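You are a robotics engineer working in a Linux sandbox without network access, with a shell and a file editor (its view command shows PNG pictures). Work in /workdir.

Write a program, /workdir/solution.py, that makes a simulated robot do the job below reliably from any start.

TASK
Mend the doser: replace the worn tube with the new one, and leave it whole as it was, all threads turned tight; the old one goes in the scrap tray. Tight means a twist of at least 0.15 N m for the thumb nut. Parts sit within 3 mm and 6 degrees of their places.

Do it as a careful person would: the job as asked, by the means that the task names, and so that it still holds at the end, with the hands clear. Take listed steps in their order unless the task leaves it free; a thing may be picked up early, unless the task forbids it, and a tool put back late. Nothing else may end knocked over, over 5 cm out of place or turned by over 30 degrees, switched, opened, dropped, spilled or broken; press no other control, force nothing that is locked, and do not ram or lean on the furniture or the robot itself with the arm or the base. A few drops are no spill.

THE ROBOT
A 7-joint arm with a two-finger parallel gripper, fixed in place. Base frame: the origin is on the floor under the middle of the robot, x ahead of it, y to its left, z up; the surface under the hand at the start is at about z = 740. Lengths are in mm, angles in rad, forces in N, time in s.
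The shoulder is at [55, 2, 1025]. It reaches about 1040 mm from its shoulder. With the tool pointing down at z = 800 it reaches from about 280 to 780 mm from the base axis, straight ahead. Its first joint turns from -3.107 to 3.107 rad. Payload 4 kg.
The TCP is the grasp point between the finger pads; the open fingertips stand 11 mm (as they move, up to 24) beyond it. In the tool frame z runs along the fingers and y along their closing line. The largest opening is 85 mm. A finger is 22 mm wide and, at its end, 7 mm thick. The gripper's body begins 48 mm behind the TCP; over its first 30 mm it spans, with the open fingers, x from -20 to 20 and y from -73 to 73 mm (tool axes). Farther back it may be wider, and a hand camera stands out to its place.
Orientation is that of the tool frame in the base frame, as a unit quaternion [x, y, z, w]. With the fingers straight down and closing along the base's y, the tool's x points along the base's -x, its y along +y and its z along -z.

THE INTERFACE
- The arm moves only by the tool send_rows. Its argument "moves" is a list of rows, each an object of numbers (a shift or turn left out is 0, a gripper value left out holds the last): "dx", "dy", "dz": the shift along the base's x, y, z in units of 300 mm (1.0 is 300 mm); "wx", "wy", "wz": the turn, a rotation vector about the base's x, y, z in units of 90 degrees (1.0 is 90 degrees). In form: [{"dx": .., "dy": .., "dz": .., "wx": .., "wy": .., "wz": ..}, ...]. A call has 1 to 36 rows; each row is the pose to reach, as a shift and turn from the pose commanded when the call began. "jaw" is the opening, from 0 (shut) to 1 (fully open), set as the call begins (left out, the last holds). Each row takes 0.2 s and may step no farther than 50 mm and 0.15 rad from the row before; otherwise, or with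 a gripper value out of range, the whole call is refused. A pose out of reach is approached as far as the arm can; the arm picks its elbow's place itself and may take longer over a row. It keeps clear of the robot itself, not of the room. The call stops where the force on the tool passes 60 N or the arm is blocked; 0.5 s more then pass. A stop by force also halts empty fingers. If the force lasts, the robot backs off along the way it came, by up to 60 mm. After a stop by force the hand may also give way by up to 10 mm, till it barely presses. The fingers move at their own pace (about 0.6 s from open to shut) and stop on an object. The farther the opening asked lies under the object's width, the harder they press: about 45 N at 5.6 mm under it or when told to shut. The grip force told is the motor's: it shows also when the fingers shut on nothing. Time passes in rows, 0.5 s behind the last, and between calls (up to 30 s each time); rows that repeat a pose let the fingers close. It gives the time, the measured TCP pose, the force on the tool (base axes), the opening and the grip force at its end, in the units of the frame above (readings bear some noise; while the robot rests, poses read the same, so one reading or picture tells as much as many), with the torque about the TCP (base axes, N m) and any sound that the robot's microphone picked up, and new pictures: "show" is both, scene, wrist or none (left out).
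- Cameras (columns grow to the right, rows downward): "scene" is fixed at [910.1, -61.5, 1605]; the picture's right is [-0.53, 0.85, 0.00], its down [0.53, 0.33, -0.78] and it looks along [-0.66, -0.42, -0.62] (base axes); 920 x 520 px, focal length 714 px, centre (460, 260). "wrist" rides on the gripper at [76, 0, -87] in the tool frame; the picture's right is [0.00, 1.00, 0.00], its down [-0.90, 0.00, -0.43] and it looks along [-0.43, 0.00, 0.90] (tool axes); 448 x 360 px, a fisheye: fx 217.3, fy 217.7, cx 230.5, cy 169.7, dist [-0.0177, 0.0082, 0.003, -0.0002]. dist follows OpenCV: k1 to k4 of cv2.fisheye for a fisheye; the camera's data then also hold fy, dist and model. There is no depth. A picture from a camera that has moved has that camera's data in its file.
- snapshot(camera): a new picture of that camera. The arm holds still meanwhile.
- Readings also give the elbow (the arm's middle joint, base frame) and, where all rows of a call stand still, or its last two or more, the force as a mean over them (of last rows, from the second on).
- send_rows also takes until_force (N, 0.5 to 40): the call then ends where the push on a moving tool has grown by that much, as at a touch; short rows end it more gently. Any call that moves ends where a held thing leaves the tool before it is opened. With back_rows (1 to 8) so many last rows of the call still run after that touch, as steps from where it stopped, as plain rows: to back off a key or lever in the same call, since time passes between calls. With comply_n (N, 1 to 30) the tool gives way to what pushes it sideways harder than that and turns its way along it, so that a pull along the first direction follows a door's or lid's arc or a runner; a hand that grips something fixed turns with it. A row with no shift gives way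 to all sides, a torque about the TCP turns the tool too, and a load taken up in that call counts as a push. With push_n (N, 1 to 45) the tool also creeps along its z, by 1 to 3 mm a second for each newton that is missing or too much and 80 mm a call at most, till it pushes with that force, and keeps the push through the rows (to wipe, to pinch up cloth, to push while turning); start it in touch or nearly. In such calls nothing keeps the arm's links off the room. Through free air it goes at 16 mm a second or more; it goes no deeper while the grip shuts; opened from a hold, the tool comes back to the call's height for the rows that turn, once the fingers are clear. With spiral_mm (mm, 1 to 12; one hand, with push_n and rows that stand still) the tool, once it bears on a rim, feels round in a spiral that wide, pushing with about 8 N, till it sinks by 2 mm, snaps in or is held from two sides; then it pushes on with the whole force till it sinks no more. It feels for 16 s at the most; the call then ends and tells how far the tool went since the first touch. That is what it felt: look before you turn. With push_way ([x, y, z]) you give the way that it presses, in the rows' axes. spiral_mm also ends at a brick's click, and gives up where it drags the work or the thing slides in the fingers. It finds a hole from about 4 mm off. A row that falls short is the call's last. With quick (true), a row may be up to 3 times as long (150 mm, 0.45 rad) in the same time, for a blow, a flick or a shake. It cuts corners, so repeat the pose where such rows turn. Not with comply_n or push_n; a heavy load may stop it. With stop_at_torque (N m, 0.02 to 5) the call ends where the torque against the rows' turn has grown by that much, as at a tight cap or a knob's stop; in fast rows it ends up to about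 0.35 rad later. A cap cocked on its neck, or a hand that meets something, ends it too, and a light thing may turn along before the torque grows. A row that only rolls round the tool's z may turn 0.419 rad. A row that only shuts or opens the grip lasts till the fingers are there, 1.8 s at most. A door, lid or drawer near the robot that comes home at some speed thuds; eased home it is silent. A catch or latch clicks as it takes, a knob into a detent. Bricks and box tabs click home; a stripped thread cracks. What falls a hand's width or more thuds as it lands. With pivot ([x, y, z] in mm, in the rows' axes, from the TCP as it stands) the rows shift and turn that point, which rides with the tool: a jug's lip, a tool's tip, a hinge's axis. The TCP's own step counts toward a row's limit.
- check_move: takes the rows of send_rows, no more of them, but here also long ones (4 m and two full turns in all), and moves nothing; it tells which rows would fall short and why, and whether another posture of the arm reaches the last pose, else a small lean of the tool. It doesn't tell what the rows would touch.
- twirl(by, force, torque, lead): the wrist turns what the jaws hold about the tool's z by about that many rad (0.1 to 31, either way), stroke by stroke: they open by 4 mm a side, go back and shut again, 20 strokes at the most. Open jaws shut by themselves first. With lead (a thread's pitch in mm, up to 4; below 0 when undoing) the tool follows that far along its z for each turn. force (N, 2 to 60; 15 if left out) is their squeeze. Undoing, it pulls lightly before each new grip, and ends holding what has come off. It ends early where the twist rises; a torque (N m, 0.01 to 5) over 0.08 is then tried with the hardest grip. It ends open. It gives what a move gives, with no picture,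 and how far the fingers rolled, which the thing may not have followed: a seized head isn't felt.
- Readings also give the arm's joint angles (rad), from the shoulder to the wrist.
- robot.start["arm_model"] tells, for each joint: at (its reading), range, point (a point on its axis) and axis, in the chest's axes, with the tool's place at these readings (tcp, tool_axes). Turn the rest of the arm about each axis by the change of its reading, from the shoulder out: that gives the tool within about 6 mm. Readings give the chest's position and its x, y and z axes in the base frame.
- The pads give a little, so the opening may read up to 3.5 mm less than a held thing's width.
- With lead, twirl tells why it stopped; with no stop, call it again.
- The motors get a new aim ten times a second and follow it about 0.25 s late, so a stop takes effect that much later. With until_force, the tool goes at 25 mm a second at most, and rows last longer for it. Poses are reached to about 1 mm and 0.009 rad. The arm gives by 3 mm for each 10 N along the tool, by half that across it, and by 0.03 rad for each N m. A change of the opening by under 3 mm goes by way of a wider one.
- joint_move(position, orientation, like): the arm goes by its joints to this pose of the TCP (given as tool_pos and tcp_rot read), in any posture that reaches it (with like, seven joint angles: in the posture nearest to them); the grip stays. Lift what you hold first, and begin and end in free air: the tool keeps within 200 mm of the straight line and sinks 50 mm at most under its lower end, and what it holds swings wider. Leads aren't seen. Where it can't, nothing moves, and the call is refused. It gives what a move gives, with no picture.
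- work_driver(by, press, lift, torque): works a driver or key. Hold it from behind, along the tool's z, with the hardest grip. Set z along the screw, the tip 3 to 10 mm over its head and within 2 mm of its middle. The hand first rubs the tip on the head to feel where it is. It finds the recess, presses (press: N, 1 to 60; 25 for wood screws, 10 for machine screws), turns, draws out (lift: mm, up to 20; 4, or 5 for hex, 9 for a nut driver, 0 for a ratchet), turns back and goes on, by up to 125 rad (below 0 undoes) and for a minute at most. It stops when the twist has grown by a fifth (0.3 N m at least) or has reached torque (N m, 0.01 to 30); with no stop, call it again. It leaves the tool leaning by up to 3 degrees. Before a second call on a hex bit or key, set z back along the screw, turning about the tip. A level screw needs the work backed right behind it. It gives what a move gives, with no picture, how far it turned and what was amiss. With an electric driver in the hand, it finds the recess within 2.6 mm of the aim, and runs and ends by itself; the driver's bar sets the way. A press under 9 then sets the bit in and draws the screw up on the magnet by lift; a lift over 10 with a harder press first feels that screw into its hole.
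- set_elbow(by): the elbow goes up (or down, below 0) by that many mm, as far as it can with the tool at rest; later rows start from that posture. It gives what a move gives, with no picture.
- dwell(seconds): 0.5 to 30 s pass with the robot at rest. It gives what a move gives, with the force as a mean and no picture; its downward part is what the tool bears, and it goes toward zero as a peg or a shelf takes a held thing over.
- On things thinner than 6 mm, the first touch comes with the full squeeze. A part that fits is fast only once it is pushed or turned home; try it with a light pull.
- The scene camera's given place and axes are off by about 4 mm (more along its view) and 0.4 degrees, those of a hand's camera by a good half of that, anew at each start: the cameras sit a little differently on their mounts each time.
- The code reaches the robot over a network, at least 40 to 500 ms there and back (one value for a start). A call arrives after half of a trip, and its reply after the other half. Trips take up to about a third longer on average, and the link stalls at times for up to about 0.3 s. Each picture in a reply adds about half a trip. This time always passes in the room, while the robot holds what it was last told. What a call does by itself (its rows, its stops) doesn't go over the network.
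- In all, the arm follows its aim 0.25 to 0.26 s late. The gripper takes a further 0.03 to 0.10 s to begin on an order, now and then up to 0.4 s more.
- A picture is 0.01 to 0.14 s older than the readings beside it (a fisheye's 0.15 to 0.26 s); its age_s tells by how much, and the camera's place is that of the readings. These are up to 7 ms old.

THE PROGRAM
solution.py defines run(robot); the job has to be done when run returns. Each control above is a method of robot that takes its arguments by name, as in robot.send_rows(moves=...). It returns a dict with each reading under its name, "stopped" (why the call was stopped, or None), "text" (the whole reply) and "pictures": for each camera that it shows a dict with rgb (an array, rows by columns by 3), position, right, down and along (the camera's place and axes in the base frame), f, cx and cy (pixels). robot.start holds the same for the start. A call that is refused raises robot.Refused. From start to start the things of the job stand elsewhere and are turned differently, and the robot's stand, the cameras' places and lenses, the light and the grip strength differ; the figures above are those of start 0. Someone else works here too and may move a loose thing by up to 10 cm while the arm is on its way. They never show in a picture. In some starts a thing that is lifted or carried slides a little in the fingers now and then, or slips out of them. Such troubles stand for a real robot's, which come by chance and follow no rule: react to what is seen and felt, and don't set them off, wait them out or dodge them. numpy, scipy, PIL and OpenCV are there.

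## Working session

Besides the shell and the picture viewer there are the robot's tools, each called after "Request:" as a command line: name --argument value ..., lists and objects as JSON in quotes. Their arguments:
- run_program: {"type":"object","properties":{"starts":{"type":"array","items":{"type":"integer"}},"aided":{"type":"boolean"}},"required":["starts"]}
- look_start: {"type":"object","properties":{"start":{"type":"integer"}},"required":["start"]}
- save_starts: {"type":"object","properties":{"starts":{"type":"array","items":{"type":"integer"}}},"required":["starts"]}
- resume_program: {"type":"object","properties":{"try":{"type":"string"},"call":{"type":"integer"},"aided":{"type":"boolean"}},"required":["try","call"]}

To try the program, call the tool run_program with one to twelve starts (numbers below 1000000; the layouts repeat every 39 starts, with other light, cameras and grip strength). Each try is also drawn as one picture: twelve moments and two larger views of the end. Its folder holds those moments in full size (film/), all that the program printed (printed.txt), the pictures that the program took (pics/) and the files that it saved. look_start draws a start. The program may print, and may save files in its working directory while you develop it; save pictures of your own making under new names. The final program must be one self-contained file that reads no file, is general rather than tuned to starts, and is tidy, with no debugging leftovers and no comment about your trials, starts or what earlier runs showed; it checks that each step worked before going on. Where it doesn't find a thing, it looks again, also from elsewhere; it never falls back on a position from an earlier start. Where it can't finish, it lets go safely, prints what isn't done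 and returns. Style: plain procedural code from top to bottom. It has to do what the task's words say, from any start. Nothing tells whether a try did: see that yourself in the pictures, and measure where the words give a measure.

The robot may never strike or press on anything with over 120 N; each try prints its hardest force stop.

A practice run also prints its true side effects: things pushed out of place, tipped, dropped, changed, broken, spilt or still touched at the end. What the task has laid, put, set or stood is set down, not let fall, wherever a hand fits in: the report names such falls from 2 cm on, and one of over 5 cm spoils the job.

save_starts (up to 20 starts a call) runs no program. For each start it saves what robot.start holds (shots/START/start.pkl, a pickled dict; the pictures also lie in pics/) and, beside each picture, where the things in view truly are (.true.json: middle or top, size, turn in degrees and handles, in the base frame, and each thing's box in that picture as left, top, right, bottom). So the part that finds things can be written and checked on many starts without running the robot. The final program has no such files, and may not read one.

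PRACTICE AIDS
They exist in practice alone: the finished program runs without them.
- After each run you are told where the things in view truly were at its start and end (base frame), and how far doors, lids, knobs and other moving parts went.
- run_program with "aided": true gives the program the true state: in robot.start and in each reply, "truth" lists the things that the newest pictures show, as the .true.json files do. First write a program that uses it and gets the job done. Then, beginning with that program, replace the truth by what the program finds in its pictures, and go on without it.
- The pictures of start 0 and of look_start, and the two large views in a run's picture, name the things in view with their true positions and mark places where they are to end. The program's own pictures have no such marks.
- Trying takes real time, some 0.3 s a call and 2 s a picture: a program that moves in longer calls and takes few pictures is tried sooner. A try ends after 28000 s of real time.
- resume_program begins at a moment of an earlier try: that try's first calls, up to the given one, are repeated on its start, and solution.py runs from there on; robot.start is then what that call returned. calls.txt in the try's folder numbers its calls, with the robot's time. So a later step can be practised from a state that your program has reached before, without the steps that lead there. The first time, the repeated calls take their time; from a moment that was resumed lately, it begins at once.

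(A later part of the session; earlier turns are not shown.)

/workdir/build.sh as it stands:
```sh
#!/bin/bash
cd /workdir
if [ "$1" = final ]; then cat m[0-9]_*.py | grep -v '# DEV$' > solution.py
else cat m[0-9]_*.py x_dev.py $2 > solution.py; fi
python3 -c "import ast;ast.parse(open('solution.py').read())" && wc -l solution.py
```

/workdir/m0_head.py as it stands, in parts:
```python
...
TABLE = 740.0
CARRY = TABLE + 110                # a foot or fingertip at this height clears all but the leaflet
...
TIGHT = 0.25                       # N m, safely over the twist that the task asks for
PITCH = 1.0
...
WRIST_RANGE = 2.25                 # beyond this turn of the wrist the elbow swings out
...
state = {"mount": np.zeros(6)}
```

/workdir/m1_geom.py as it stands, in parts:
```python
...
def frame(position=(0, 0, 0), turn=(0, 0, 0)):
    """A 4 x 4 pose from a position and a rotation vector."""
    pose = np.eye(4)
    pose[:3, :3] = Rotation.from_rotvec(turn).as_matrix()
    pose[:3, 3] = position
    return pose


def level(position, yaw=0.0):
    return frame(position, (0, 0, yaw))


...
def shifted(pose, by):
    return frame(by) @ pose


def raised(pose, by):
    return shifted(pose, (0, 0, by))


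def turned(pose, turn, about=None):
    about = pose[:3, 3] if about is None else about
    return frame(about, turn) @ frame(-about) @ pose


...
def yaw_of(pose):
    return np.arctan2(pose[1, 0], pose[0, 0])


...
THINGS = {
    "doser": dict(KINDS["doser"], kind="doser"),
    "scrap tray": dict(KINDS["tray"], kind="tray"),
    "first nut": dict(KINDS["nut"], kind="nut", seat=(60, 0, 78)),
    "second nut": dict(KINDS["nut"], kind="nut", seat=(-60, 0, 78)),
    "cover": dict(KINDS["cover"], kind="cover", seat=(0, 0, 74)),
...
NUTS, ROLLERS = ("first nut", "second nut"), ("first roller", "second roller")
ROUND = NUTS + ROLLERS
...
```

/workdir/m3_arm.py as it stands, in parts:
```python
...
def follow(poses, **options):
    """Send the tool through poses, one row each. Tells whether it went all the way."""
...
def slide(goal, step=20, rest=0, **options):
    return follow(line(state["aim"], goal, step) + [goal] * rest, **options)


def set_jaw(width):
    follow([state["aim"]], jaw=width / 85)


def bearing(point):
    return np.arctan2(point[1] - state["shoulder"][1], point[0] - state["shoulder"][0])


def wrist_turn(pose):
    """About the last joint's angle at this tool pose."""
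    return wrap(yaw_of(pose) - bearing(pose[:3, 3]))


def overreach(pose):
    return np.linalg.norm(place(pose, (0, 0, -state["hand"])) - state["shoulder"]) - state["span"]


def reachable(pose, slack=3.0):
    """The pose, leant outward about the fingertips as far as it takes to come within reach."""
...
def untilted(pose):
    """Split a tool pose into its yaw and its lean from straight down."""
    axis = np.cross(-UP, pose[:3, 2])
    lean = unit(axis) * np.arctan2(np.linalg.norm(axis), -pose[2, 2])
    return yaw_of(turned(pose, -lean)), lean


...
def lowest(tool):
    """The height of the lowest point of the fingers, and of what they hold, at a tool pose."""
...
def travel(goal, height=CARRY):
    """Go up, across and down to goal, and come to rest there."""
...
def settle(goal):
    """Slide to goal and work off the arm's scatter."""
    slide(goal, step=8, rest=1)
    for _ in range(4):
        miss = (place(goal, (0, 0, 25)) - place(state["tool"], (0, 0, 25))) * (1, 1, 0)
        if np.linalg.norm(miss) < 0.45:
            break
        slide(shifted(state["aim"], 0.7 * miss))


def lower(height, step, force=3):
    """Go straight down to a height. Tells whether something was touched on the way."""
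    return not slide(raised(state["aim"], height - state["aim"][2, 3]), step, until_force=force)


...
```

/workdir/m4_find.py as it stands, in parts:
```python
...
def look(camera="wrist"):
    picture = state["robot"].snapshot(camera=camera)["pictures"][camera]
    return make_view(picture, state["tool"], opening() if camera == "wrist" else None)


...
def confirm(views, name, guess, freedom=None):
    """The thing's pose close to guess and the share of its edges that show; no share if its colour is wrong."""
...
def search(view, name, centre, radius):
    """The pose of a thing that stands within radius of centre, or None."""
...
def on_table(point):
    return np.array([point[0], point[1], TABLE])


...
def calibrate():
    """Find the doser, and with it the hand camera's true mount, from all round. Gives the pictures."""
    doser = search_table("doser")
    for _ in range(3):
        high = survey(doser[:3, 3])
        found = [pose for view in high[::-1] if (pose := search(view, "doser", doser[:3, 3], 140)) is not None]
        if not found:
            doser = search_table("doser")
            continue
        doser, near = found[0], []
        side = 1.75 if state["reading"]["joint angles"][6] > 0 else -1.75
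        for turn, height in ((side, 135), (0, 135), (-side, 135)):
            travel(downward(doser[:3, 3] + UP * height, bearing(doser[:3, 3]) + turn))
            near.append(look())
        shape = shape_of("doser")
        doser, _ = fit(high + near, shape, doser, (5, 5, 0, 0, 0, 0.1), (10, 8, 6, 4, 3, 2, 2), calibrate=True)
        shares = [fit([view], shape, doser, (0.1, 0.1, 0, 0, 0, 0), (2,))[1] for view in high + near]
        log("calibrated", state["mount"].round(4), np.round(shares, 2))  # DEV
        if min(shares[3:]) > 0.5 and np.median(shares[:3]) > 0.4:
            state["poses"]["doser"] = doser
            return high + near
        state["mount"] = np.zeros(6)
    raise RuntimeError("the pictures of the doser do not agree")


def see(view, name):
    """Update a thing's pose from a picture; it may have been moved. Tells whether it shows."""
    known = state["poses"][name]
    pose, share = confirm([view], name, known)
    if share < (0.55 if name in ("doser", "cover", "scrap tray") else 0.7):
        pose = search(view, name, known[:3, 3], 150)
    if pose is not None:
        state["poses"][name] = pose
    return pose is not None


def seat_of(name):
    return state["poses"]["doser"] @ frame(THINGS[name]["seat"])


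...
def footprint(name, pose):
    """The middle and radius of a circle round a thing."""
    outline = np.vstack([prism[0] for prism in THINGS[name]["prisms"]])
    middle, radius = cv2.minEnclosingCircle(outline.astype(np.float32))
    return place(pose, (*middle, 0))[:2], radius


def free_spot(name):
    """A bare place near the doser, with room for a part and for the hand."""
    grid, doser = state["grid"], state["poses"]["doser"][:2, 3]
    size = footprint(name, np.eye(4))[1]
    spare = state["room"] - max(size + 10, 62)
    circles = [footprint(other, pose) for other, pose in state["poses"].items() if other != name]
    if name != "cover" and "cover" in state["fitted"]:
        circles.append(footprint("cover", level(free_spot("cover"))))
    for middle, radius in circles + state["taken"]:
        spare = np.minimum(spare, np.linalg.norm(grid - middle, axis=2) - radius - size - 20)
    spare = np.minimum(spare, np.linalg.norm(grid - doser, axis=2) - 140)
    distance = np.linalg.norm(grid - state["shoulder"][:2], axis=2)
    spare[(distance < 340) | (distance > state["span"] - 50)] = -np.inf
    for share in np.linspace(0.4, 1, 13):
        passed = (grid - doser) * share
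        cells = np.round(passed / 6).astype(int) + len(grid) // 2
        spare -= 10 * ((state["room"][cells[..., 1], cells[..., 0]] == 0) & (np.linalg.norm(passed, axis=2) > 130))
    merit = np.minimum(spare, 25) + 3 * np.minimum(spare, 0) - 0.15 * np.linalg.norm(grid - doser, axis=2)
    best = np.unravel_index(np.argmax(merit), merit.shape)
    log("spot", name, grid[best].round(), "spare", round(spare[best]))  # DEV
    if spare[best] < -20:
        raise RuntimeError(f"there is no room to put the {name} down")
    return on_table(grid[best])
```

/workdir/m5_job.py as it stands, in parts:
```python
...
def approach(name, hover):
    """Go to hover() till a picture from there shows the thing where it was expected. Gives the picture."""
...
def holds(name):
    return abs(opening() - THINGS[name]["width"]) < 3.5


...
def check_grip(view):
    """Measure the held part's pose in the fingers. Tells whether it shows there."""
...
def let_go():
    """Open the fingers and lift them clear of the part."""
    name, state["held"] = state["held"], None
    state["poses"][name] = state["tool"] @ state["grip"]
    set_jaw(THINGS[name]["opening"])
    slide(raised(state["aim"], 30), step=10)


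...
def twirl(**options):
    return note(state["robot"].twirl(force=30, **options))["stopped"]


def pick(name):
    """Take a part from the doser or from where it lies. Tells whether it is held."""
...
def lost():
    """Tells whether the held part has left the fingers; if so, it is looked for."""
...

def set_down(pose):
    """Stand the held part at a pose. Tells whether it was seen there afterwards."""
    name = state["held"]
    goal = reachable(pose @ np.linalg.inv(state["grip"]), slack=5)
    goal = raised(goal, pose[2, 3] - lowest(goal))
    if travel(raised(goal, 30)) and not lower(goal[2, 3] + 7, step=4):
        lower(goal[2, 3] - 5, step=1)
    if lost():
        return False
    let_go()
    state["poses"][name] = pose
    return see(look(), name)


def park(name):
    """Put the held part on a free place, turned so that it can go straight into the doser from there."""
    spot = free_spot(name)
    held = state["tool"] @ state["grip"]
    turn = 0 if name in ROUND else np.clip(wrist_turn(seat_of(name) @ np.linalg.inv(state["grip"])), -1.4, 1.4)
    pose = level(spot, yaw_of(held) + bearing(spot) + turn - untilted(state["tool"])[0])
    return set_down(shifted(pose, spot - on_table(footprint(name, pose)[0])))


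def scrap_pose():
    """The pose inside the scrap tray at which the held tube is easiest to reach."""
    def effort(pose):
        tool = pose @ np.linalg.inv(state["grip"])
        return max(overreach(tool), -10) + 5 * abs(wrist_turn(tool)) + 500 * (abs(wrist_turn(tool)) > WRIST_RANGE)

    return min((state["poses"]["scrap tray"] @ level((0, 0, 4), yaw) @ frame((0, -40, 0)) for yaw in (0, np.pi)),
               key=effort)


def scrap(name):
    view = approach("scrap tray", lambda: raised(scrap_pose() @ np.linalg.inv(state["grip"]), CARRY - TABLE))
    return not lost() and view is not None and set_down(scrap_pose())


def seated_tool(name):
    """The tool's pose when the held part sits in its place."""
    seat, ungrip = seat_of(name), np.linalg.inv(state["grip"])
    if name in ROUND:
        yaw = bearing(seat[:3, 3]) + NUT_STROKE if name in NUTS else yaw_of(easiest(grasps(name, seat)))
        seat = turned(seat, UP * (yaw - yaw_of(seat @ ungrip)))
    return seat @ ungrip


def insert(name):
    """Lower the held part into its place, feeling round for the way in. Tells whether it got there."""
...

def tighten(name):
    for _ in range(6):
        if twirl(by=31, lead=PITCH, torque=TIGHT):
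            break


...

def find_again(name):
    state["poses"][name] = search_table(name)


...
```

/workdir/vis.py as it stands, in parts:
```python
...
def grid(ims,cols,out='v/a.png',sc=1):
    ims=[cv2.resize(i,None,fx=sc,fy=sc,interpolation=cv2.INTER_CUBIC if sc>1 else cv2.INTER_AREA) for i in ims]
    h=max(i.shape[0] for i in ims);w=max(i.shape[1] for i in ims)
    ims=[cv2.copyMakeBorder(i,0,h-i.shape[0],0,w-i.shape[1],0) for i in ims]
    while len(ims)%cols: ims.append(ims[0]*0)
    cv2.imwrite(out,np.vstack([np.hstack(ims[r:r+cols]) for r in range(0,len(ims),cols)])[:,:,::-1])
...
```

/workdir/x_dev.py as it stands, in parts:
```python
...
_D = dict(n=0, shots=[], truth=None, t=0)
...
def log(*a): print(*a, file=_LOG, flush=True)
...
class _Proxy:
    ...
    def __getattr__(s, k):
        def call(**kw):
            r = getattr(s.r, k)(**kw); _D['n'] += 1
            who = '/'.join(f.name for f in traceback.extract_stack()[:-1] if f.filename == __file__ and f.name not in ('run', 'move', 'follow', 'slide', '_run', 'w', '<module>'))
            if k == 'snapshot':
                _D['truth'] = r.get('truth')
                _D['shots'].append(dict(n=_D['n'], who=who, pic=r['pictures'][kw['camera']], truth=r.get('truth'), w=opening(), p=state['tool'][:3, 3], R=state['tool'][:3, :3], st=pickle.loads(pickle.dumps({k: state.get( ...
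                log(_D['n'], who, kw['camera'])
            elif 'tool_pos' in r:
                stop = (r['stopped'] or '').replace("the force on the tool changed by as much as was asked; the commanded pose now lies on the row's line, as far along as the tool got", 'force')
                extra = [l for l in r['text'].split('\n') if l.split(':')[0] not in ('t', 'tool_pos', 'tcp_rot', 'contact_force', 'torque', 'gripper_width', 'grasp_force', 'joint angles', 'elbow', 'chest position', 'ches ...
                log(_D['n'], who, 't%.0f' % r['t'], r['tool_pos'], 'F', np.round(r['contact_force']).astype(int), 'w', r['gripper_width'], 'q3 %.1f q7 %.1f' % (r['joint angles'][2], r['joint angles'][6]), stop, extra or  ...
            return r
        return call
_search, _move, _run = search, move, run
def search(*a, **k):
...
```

```bash
cd /workdir; sed 's/pick\/reach_for\//R\//;s/install\//I\//' runs/014_start0/log.txt | grep -vE "R/(set_jaw|settle|approach)|look wrist" | cut -c1-230
```

```text
== STEP 6 new tube install after call 117
     fit new tube 0.88 [-155.8 -582.2  743.1] d [1.1 1.9 3.1] [ 1.   1.3 -0. ]  err [1.7 0.9 0.3] yaw -0.4 tilt 0
123 <lambda>/R/lower t653 [-156.3, -581.3, 773.0] F [ 0  0 -1] w 27.6 q3 0.6 q7 -0.6  
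124 <lambda>/pick/set_jaw t654 [-156.1, -582.5, 773.9] F [0 0 3] w 12.1 q3 0.6 q7 -0.6  
125 <lambda>/pick t657 [-155.7, -580.9, 800.7] F [0 0 1] w 12.1 q3 0.6 q7 -0.6  
126 <lambda>/I/approach/travel t660 [81.6, -603.0, 858.8] F [1 0 0] w 12.1 q3 0.8 q7 -1.7  
     fit doser 0.54 [  55.9 -653.1  740. ] d [0.8 0.2 0. ] [0.  0.  0.1]  err [ 0.9 -0.1  0. ] yaw 0.0 tilt 0
     fit doser 0.55 [  55.9 -653.2  740. ] d [1.7 2.6 0. ] [0.  0.  2.8]  err [ 0.9 -0.2  0. ] yaw -0.2 tilt 0
     fit new tube 0.74 [  81. -602.  828.] d [-0.4  0.7 -0. ] [-0.4 -1.3  0.3]  err [ 2.1  0.1 -0. ] yaw 0.2 tilt 2
128 <lambda>/I/insert/settle t664 [81.8, -601.9, 848.9] F [ 0  0 -1] w 12.1 q3 0.8 q7 -1.7  
129 <lambda>/I/insert/settle t665 [83.3, -602.5, 848.9] F [0 0 1] w 12.1 q3 0.8 q7 -1.7  
130 <lambda>/I/insert/settle t666 [83.1, -602.4, 849.0] F [ 0  0 -1] w 12.1 q3 0.8 q7 -1.7  
131 <lambda>/I/insert/settle t667 [81.5, -602.1, 848.8] F [ 1  0 -1] w 12.1 q3 0.8 q7 -1.7  
132 <lambda>/I/insert/settle t668 [82.7, -601.5, 848.4] F [0 0 0] w 12.1 q3 0.8 q7 -1.7  
133 <lambda>/I/insert/lower t674 [82.7, -601.7, 828.7] F [ 1 -1  1] w 12.1 q3 0.7 q7 -1.7 stopped in row 23: force 
134 <lambda>/I/insert/lower t677 [82.9, -601.8, 819.9] F [ 0 -2  4] w 12.1 q3 0.7 q7 -1.6  
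INSERT new tube 0 -0.9
135 <lambda>/I/let_go/set_jaw t679 [82.9, -601.7, 819.7] F [-1  0  1] w 27.5 q3 0.7 q7 -1.6  
136 <lambda>/I/let_go t680 [82.8, -600.7, 848.6] F [0 0 0] w 27.5 q3 0.8 q7 -1.7  
     fit doser 0.68 [  55.9 -652.6  740. ] d [-0.   0.6  0. ] [0.  0.  0.1]  err [0.9 0.4 0. ] yaw -0.0 tilt 0
     fit new tube 0.73 [  82.3 -600.9  790.2] d [0.  0.1 0.2] [0. 0. 0.]  err [1.2 1.5 0.7] yaw -0.0 tilt 0
== STEP 7 first roller install after call 137
     fit first roller 0.94 [ 146.5 -437.2  740. ] d [ 0.2 -0.   0. ] [0. 0. 0.]  err [0.5 0.8 0.5] yaw 0.0 tilt 0
146 <lambda>/R/lower t698 [147.0, -437.1, 773.1] F [-1  1  0] w 31.7 q3 0.2 q7 0.2  
147 <lambda>/pick/set_jaw t700 [147.0, -437.2, 773.5] F [ 0 -1  0] w 25.0 q3 0.2 q7 0.2  
148 <lambda>/pick t702 [147.3, -438.1, 794.6] F [0 1 0] w 25.0 q3 0.2 q7 0.2  
149 <lambda>/I/approach/travel t705 [36.6, -644.2, 858.2] F [0 0 0] w 25.0 q3 0.0 q7 1.2  
     fit doser 0.77 [  55.4 -652.9  740. ] d [-0.6 -0.3  0. ] [0. 0. 0.]  err [0.4 0.1 0. ] yaw -0.0 tilt 0
     fit first roller 0.65 [  36.8 -643.6  824.7] d [ 0.2  0.6 -0. ] [0. 0. 0.]  err [-0.2  0.4 -0.8] yaw 0.0 tilt 0
151 <lambda>/I/insert/settle t707 [36.7, -643.3, 849.0] F [0 1 0] w 25.0 q3 0.0 q7 1.2  
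152 <lambda>/I/insert/settle t709 [36.6, -643.3, 849.0] F [0 0 0] w 25.0 q3 0.0 q7 1.2  
153 <lambda>/I/insert/settle t710 [35.7, -644.3, 848.2] F [ 1 -1  0] w 25.0 q3 0.0 q7 1.2  
154 <lambda>/I/insert/settle t711 [36.6, -643.8, 848.4] F [ 0  0 -1] w 25.0 q3 0.0 q7 1.2  
155 <lambda>/I/insert/lower t717 [36.5, -644.9, 826.5] F [ 1 -1  1] w 25.0 q3 0.0 q7 1.2 stopped in row 26: force 
INSERT first roller 0 -0.0
156 <lambda>/I/let_go/set_jaw t718 [36.6, -644.8, 826.4] F [0 0 0] w 31.6 q3 0.0 q7 1.2  
157 <lambda>/I/let_go t720 [37.7, -644.8, 856.9] F [0 0 0] w 31.6 q3 0.0 q7 1.2  
     fit doser 0.78 [  55.5 -653.2  740. ] d [ 0.1 -0.2  0. ] [0.  0.  0.1]  err [0.5 0.8 0. ] yaw 0.1 tilt 0
     fit first roller 0.82 [  37.6 -644.4  793.3] d [ 0.9 -0.7  0.3] [0. 0. 0.]  err [0.6 0.6 0.8] yaw 0.0 tilt 0
== STEP 8 second roller install after call 158
     fit second roller 0.94 [ 218.1 -489.7  740. ] d [-0.1  0.   0. ] [0. 0. 0.]  err [0.1 0.3 0.5] yaw 0.0 tilt 0
164 <lambda>/R/lower t732 [218.4, -489.2, 772.9] F [ 0 -1  1] w 31.6 q3 0.2 q7 0.2  
165 <lambda>/pick/set_jaw t733 [218.8, -489.8, 773.9] F [ 0 -1  2] w 24.8 q3 0.2 q7 0.2  
166 <lambda>/pick t735 [218.7, -489.0, 795.3] F [0 1 0] w 24.8 q3 0.2 q7 0.2  
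167 <lambda>/I/approach/travel t739 [74.1, -662.2, 860.5] F [0 0 0] w 24.8 q3 0.1 q7 1.1  
     fit doser 0.73 [  55.7 -652.9  740. ] d [0.2 0.2 0. ] [0.  0.  0.1]  err [0.7 1.1 0. ] yaw 0.1 tilt 0
     fit second roller 0.81 [  75.  -661.8  826.6] d [1.2 0.2 0. ] [0. 0. 0.]  err [1.  0.2 1.1] yaw 0.0 tilt 0
169 <lambda>/I/insert/settle t741 [72.3, -662.0, 848.8] F [-1  0  0] w 24.8 q3 0.1 q7 1.1  
170 <lambda>/I/insert/settle t742 [74.2, -662.8, 847.8] F [-1  0 -1] w 24.8 q3 0.1 q7 1.1  
171 <lambda>/I/insert/settle t743 [74.1, -662.9, 848.3] F [-1  0  0] w 24.8 q3 0.1 q7 1.1  
172 <lambda>/I/insert/settle t744 [74.1, -662.9, 848.1] F [-1  0  0] w 24.8 q3 0.1 q7 1.1  
173 <lambda>/I/insert/settle t746 [73.4, -663.2, 848.1] F [0 0 0] w 24.8 q3 0.1 q7 1.1  
174 <lambda>/I/insert/lower t752 [73.4, -663.9, 826.7] F [1 1 1] w 24.8 q3 0.1 q7 1.1 stopped in row 25: force 
INSERT second roller 0 -0.2
175 <lambda>/I/let_go/set_jaw t753 [74.2, -663.5, 826.8] F [0 0 0] w 31.3 q3 0.1 q7 1.1  
176 <lambda>/I/let_go t755 [73.0, -664.3, 856.1] F [0 0 0] w 31.3 q3 0.1 q7 1.1  
     fit doser 0.76 [  55.6 -653.2  740. ] d [-0.2 -0.3  0. ] [0. 0. 0.]  err [0.6 0.8 0. ] yaw 0.2 tilt 0
     fit second roller 0.90 [  74.3 -663.3  793.9] d [-0.  -0.6  0.9] [0. 0. 0.]  err [1.3 0.7 1.4] yaw 0.0 tilt 0
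== STEP 9 cover install after call 177
     fit cover 0.84 [ -33.8 -443.3  740. ] d [0.1 0.  0. ] [ 0.   0.  -0.1]  err [0.2 0.7 0. ] yaw -0.2 tilt 0
186 <lambda>/R/lower t772 [-34.7, -443.2, 770.9] F [ 0 -1  0] w 40.3 q3 0.4 q7 -0.0  
187 <lambda>/pick/set_jaw t773 [-34.7, -442.9, 770.9] F [0 0 1] w 19.8 q3 0.4 q7 -0.0  
188 <lambda>/pick t775 [-33.8, -443.4, 788.4] F [ 0  0 -1] w 19.8 q3 0.4 q7 -0.1  
189 <lambda>/I/approach/travel t778 [54.9, -654.6, 873.5] F [ 1  0 -1] w 19.8 q3 0.4 q7 -0.3  
     fit doser 0.61 [  55.8 -653.1  740. ] d [0.2 0.1 0. ] [0. 0. 0.]  err [0.8 0.9 0. ] yaw 0.2 tilt 0
     fit cover 0.79 [  55.7 -654.7  842.7] d [ 0.5 -0.2  0.1] [-0.2 -0.3 -0.4]  err [0.6 0.3 0.7] yaw -0.0 tilt 1
191 <lambda>/I/insert/settle t781 [53.9, -653.4, 862.7] F [ 0 -1 -1] w 19.8 q3 0.4 q7 -0.3  
192 <lambda>/I/insert/settle t782 [54.7, -652.5, 862.4] F [ 0 -1 -1] w 19.8 q3 0.4 q7 -0.3  
193 <lambda>/I/insert/settle t783 [55.2, -653.4, 862.2] F [0 0 0] w 19.8 q3 0.4 q7 -0.3  
194 <lambda>/I/insert/lower t788 [56.2, -653.2, 845.4] F [-1  0  0] w 19.8 q3 0.4 q7 -0.3 stopped in row 21: force 
INSERT cover 0 0.6
195 <lambda>/I/let_go/set_jaw t790 [56.1, -653.2, 845.3] F [ 0  1 -1] w 40.4 q3 0.4 q7 -0.3  
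196 <lambda>/I/let_go t791 [55.8, -653.9, 875.1] F [1 0 1] w 40.4 q3 0.4 q7 -0.3  
     fit doser 0.68 [  55.6 -652.9  740. ] d [-0.2  0.2  0. ] [ 0.   0.  -0.1]  err [0.6 1.1 0. ] yaw 0.1 tilt 0
     fit cover 0.78 [  56.2 -652.5  814. ] d [0.6 0.4 0. ] [0. 0. 0.]  err [0.2 0.5 0. ] yaw 0.1 tilt 0
== STEP 10 first nut install after call 197
     fit first nut 0.99 [ 151.9 -507.7  740. ] d [-0.  -0.1  0. ] [0. 0. 0.]  err [0.9 0.3 0. ] yaw 0.0 tilt 0
206 <lambda>/R/lower t806 [151.9, -506.6, 767.4] F [0 0 0] w 40.4 q3 0.2 q7 0.2  
207 <lambda>/pick/set_jaw t808 [151.8, -506.8, 767.6] F [-1  0  0] w 24.8 q3 0.2 q7 0.2  
208 <lambda>/pick t809 [151.1, -507.5, 781.2] F [ 0  0 -1] w 24.8 q3 0.3 q7 0.2  
209 <lambda>/I/approach/travel t814 [0.5, -625.4, 868.5] F [0 0 0] w 24.8 q3 -0.1 q7 1.8  
     fit doser 0.62 [  55.5 -653.4  740. ] d [-0.1 -0.5  0. ] [0. 0. 0.]  err [0.5 0.6 0. ] yaw 0.1 tilt 0
     fit first nut 0.89 [   1.4 -624.8  841. ] d [0.2 0.5 0.1] [0. 0. 0.]  err [-0.6  0.3 -1. ] yaw 0.0 tilt 2
211 <lambda>/I/insert/settle t816 [1.1, -626.6, 858.7] F [0 0 0] w 24.8 q3 -0.1 q7 1.8  
212 <lambda>/I/insert/lower t819 [0.9, -627.3, 854.0] F [-1  0 -1] w 24.8 q3 -0.1 q7 1.8 stopped in row 8: force 
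213 <lambda>/I/insert/lower t821 [0.7, -627.2, 853.4] F [0 1 0] w 24.8 q3 -0.1 q7 1.8 stopped in row 6: force 
INSERT first nut 0 1.9
214 <lambda>/I/tighten/twirl t886 [1.6, -626.8, 851.0] F [0 0 0] w 37.3 q3 0.9 q7 -2.8  ['fingers rolled: 17.628', 'strokes: 6']
215 <lambda>/I/tighten/twirl t959 [1.5, -626.5, 849.6] F [0 0 0] w 35.9 q3 0.9 q7 -2.8  ['fingers rolled: 15.708', 'strokes: 6']
216 <lambda>/I/tighten/twirl t1023 [1.7, -626.4, 848.4] F [ 0  0 -1] w 35.9 q3 0.2 q7 0.4 the twist at the wrist rose to the torque asked for ['fingers rolled: 9.913', 'strokes: 6']
217 <lambda>/I/let_go/set_jaw t1025 [1.7, -626.4, 848.4] F [ 0  1 -1] w 40.0 q3 0.2 q7 0.4  
218 <lambda>/I/let_go t1026 [1.0, -627.7, 878.8] F [ 0  0 -1] w 40.0 q3 0.2 q7 0.4  
     fit doser 0.67 [  55.8 -652.9  740. ] d [0.3 0.5 0. ] [0.  0.  0.2]  err [0.8 1.1 0. ] yaw 0.3 tilt 0
     fit first nut 0.91 [   2.5 -626.1  818.3] d [ 0.3 -0.2  0.3] [0. 0. 0.]  err [0.5 0.9 0.3] yaw 0.0 tilt 0
== STEP 11 second nut install after call 219
     fit second nut 0.95 [  86.6 -473.2  740. ] d [ 0.  -0.1  0. ] [0. 0. 0.]  err [0.6 0.8 0. ] yaw 0.0 tilt 0
228 <lambda>/R/lower t1042 [87.0, -472.7, 767.6] F [1 1 1] w 40.0 q3 0.2 q7 0.2  
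229 <lambda>/pick/set_jaw t1043 [86.9, -472.7, 767.7] F [0 0 0] w 24.4 q3 0.2 q7 0.2  
230 <lambda>/pick t1044 [86.9, -472.8, 782.2] F [0 1 0] w 24.4 q3 0.2 q7 0.2  
231 <lambda>/I/approach/travel t1050 [109.3, -678.8, 868.9] F [-1 -1  0] w 24.4 q3 -0.2 q7 1.7  
     fit doser 0.64 [  55.3 -653.1  740. ] d [-0.5 -0.2  0. ] [ 0.   0.  -0.1]  err [0.3 0.9 0. ] yaw 0.2 tilt 0
     fit second nut 0.95 [ 110.5 -678.   841.2] d [0.6 0.7 0. ] [0. 0. 0.]  err [0.5 0.  0.2] yaw 0.0 tilt 1
233 <lambda>/I/insert/settle t1052 [106.9, -680.9, 859.8] F [ 1  0 -1] w 24.1 q3 -0.2 q7 1.8  
234 <lambda>/I/insert/settle t1053 [108.2, -681.3, 859.5] F [0 0 0] w 24.1 q3 -0.2 q7 1.7  
235 <lambda>/I/insert/settle t1054 [108.2, -681.1, 859.2] F [ 0 -1 -1] w 24.1 q3 -0.2 q7 1.7  
236 <lambda>/I/insert/settle t1055 [108.1, -681.1, 858.9] F [1 0 0] w 24.1 q3 -0.2 q7 1.7  
237 <lambda>/I/insert/lower t1058 [107.8, -680.8, 851.7] F [1 0 0] w 24.1 q3 -0.2 q7 1.7 stopped in row 9: force 
INSERT second nut 0 0.0
238 <lambda>/I/tighten/twirl t1123 [108.6, -680.4, 849.1] F [0 0 0] w 37.0 q3 0.6 q7 -2.7  ['fingers rolled: 17.279', 'strokes: 6']
239 <lambda>/I/tighten/twirl t1195 [109.0, -680.9, 847.6] F [0 1 0] w 37.0 q3 0.7 q7 -2.7  ['fingers rolled: 15.708', 'strokes: 6']
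240 <lambda>/I/tighten/twirl t1234 [109.8, -680.6, 846.9] F [0 0 0] w 35.9 q3 0.3 q7 -0.6 the twist at the wrist rose to the torque asked for ['fingers rolled: 4.712', 'strokes: 4']
241 <lambda>/I/let_go/set_jaw t1235 [109.8, -680.6, 847.0] F [0 0 0] w 40.1 q3 0.3 q7 -0.6  
242 <lambda>/I/let_go t1237 [109.0, -680.2, 876.1] F [ 0  0 -1] w 40.1 q3 0.3 q7 -0.6  
     fit doser 0.71 [  56.1 -652.9  740. ] d [0.7 0.1 0. ] [0.  0.  0.1]  err [1.1 1.1 0. ] yaw 0.3 tilt 0
     fit second nut 0.96 [ 109.8 -680.   818.1] d [ 0.1 -0.2  0.1] [0. 0. 0.]  err [0.8 1.  0.1] yaw 0.0 tilt 0
real 639
```

View /workdir/runs/014_start0/film.png

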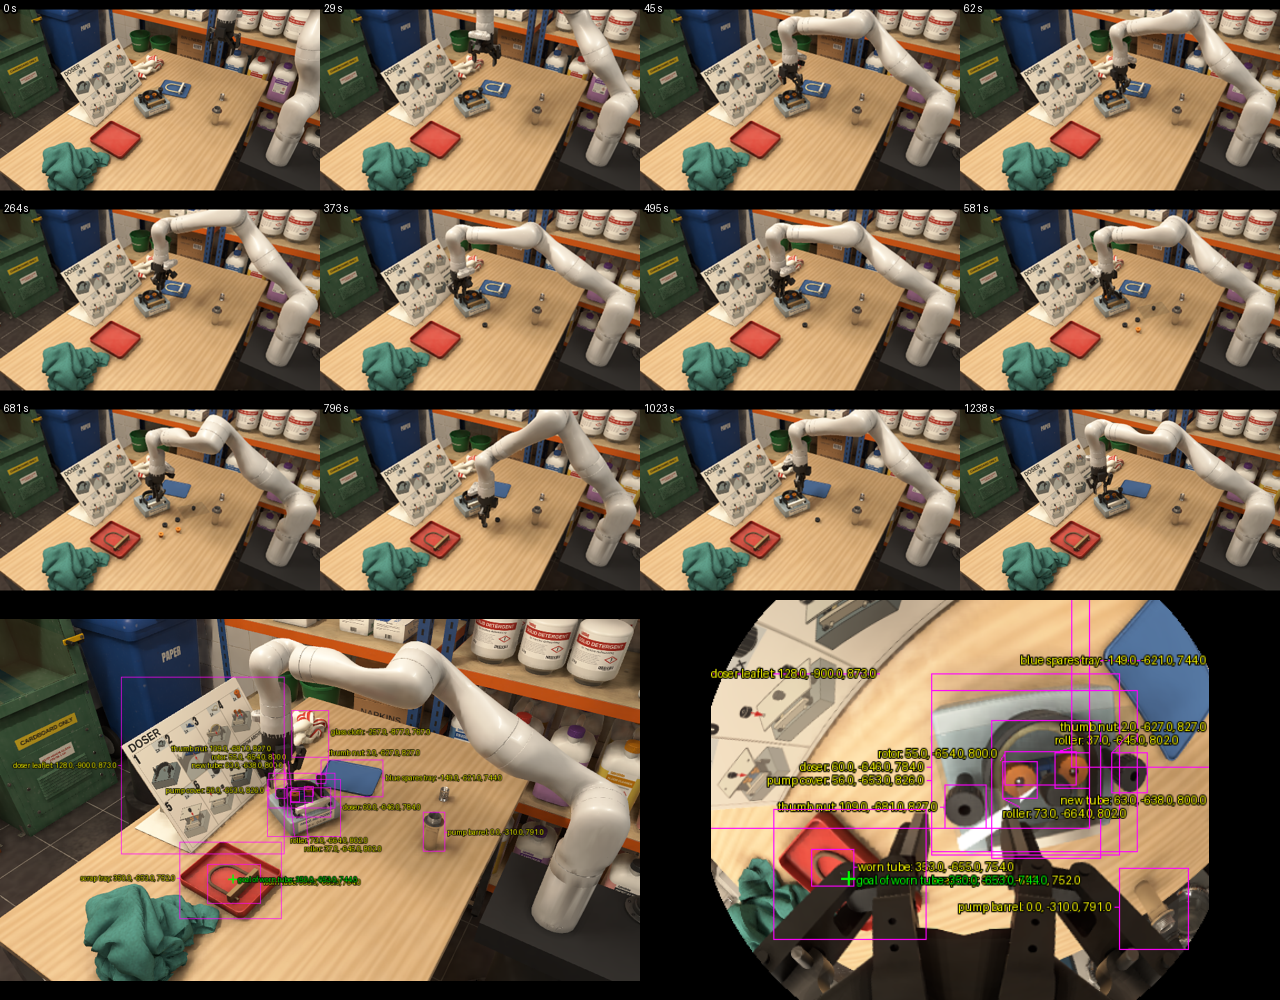

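```bash
cd /workdir
mkdir -p bak && cp m*.py x_dev.py bak/
```

```text
(no output)
```

```bash
cd /workdir && python3 - <<'E'
s=open('m3_arm.py').read()
s=s.replace('''    for _ in range(4):
        miss''','''    for _ in range(3):
        miss''').replace("< 0.45:","< 0.6:")
open('m3_arm.py','w').write(s)
s=open('m4_find.py').read()
s=s.replace('''    if spare[best] < -20:
        raise RuntimeError(f"there is no room to put the {name} down")
    return on_table(grid[best])''','''    return on_table(grid[best]) if spare[best] > -20 else None''')
s=s.replace('''with room for a part and for the hand."""''','''with room for a part and for the hand, or None."""''')
s=s.replace('''    if name != "cover" and "cover" in state["fitted"]:
        circles.append(footprint("cover", level(free_spot("cover"))))''','''    if name != "cover" and "cover" in state["fitted"] and (kept := free_spot("cover")) is not None:
        circles.append(footprint("cover", level(kept)))''')
s=s.replace('''    if share < (0.55 if name in ("doser", "cover", "scrap tray") else 0.7):
        pose = search(view, name, known[:3, 3], 150)''','''    if share < (0.5 if name in ("doser", "cover", "scrap tray", "worn tube") else 0.68):
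        pose = search(view, name, known[:3, 3], 150)''')
open('m4_find.py','w').write(s)
s=open('m5_job.py').read()
a=s.index('def set_down'); b=s.index('def seated_tool')
s=s[:a]+'''def set_down(pose):
    """Stand the held part at a pose, by feel. Tells whether it was seen there afterwards."""
    name = state["held"]
    goal = reachable(pose @ np.linalg.inv(state["grip"]), slack=5)
    if travel(raised(goal, CARRY - lowest(goal))):
        check_grip(look())
        goal = raised(goal, pose[2, 3] - lowest(goal))
        slide(raised(goal, 12), step=5, until_force=3)
        for _ in range(2):
            if holds(name) and state["tool"][2, 3] > goal[2, 3] + 2:
                lower(goal[2, 3] - 6, step=1)
    if lost():
        return False
    if state["tool"][2, 3] > goal[2, 3] + 11:
        state["taken"].append(footprint(name, pose))
        return False
    let_go()
    state["poses"][name] = pose
    return see(look(), name)


def park(name):
    """Put the held part on a free place, turned so that it can go straight into the doser from there."""
    spot = free_spot(name)
    if spot is None:
        raise RuntimeError(f"there is no room to put the {name} down")
    turn = np.copysign(1.5, wrist_turn(state["tool"])) if THINGS[name]["kind"] == "tube" else 0
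    pose = level(spot, yaw_of(state["tool"] @ state["grip"]) + bearing(spot) + turn - untilted(state["tool"])[0])
    return set_down(shifted(pose, spot - on_table(footprint(name, pose)[0])))


def scrap_pose():
    """The pose inside the scrap tray at which the held tube is easiest to reach."""
    def effort(option):
        tool = inside(*option) @ np.linalg.inv(state["grip"])
        turn = abs(wrist_turn(tool))
        return (max(overreach(tool), -10) + 0.3 * np.hypot(*option[:2]) + 12 * (option[2] % 2)
                + 3 * turn + 300 * max(turn - WRIST_RANGE, 0))

    def inside(x, y, quarters):
        return state["poses"]["scrap tray"] @ level((x, y, 4), quarters * np.pi / 2) @ frame((0, -40, 0))

    return inside(*min(((x, y, quarters) for quarters in range(4) for y in (-18, 0, 18)
                        for x in ((0,) if quarters % 2 else (-10, 0, 10))), key=effort))


def scrap(name):
    view = approach("scrap tray", lambda: raised(scrap_pose() @ np.linalg.inv(state["grip"]), CARRY - TABLE))
    return not lost() and view is not None and set_down(scrap_pose())


'''+s[b:]
a=s.index('def tighten'); b=s.index('def find_again')
s=s[:a]+'''def tighten():
    """Run the held nut down its thread. Tells whether it then withstands a slow test twist."""
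    for _ in range(6):
        if twirl(by=31, lead=PITCH, torque=TIGHT):
            set_jaw(0)
            axis = state["aim"][:3, 2]
            gave = follow([turned(state["aim"], axis * 0.003 * k) for k in range(1, 37)], stop_at_torque=0.8 * TIGHT)
            log("TWIST", state["reading"]["torque"])  # DEV
            if not gave:
                return True
    return False


def is_seated(view, name):
    """Whether a picture shows a part in its place on the doser."""
    seat = seat_of(name)
    pose, share = confirm([view], name, seat, (1, 1, 3, 0, 0, 0 if name in ROUND else 0.03))
    return share > 0.5 and np.linalg.norm((pose - seat)[:3, 3]) < 2.5


def awkward(name):
    """Whether a part is held so that it had better be set down and taken anew."""
    tool = seated_tool(name)
    if abs(wrist_turn(tool)) > WRIST_RANGE + 0.1:
        return True
    return tool[2, 2] > -np.cos(0.1) and (name in ROUND or overreach(tool) > 0 or free_spot(name) is not None)


def install(name):
    """Put the held part in its place on the doser. Tells whether it sits there."""
    view = None if awkward(name) else approach("doser", lambda: raised(seated_tool(name), THINGS[name]["depth"] + 14))
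    if view is None or not holds(name) or not check_grip(view) or not insert(name):
        if not lost():
            park(name)
        return False
    tight = name not in NUTS or tighten()
    let_go()
    state["fitted"].add(name)
    view = look()
    return tight and see(view, "doser") and is_seated(view, name)


def move(name, put):
    """Take a part and put it away, as often as it takes."""
    for _ in range(8):
        if (state["held"] or pick(name)) and not lost() and put(name):
            return
    raise RuntimeError(f"the {name} would not go where it belongs")


'''+s[b:]
open('m5_job.py','w').write(s)
s=open('x_dev.py').read()
s=s.replace("'_run', 'w',","'_run', 'w', '<lambda>', 'call',")
s=s.replace("_search, _move, _run = search, move, run","""_search, _move, _run, _fa = search, move, run, find_again
def find_again(name):
    for c in ('wrist', 'scene'):
        look(c); log('   TRUTH', [(x['name'], x['centre'], x['yaw'], x['tilt']) for x in _D['truth'] or [] if name.split()[-1] in x['name']])
    return _fa(name)""")
open('x_dev.py','w').write(s)
E
./build.sh dev
cat > sm.sh <<'E'
#!/bin/bash
# summary of the logs of a batch: ./sm.sh 015
for d in runs/$1_*; do echo "#### $d $(tail -1 $d/log.txt)"; 
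awk '/^== STEP/{st=$3} /INSERT/{printf "I%s:%s/%s ",st,$(NF-1),$NF} /TWIST/{printf "T%s ",$NF} /pick\/set_jaw/{n[st]++; if(n[st]>1) printf "\n  REPICK step %s call %s\n",st,$1} /TRUTH|Error|sound|heard/{printf "\n  [%s] %s\n",st,substr($0,1,230)} /stopped/&&!/: force|tighten/{printf "\n  [%s] %s\n",st,substr($0,1,260)} END{print ""}' $d/log.txt | grep -v '^$'; done
E
chmod +x sm.sh
```

```text
1048 solution.py
```

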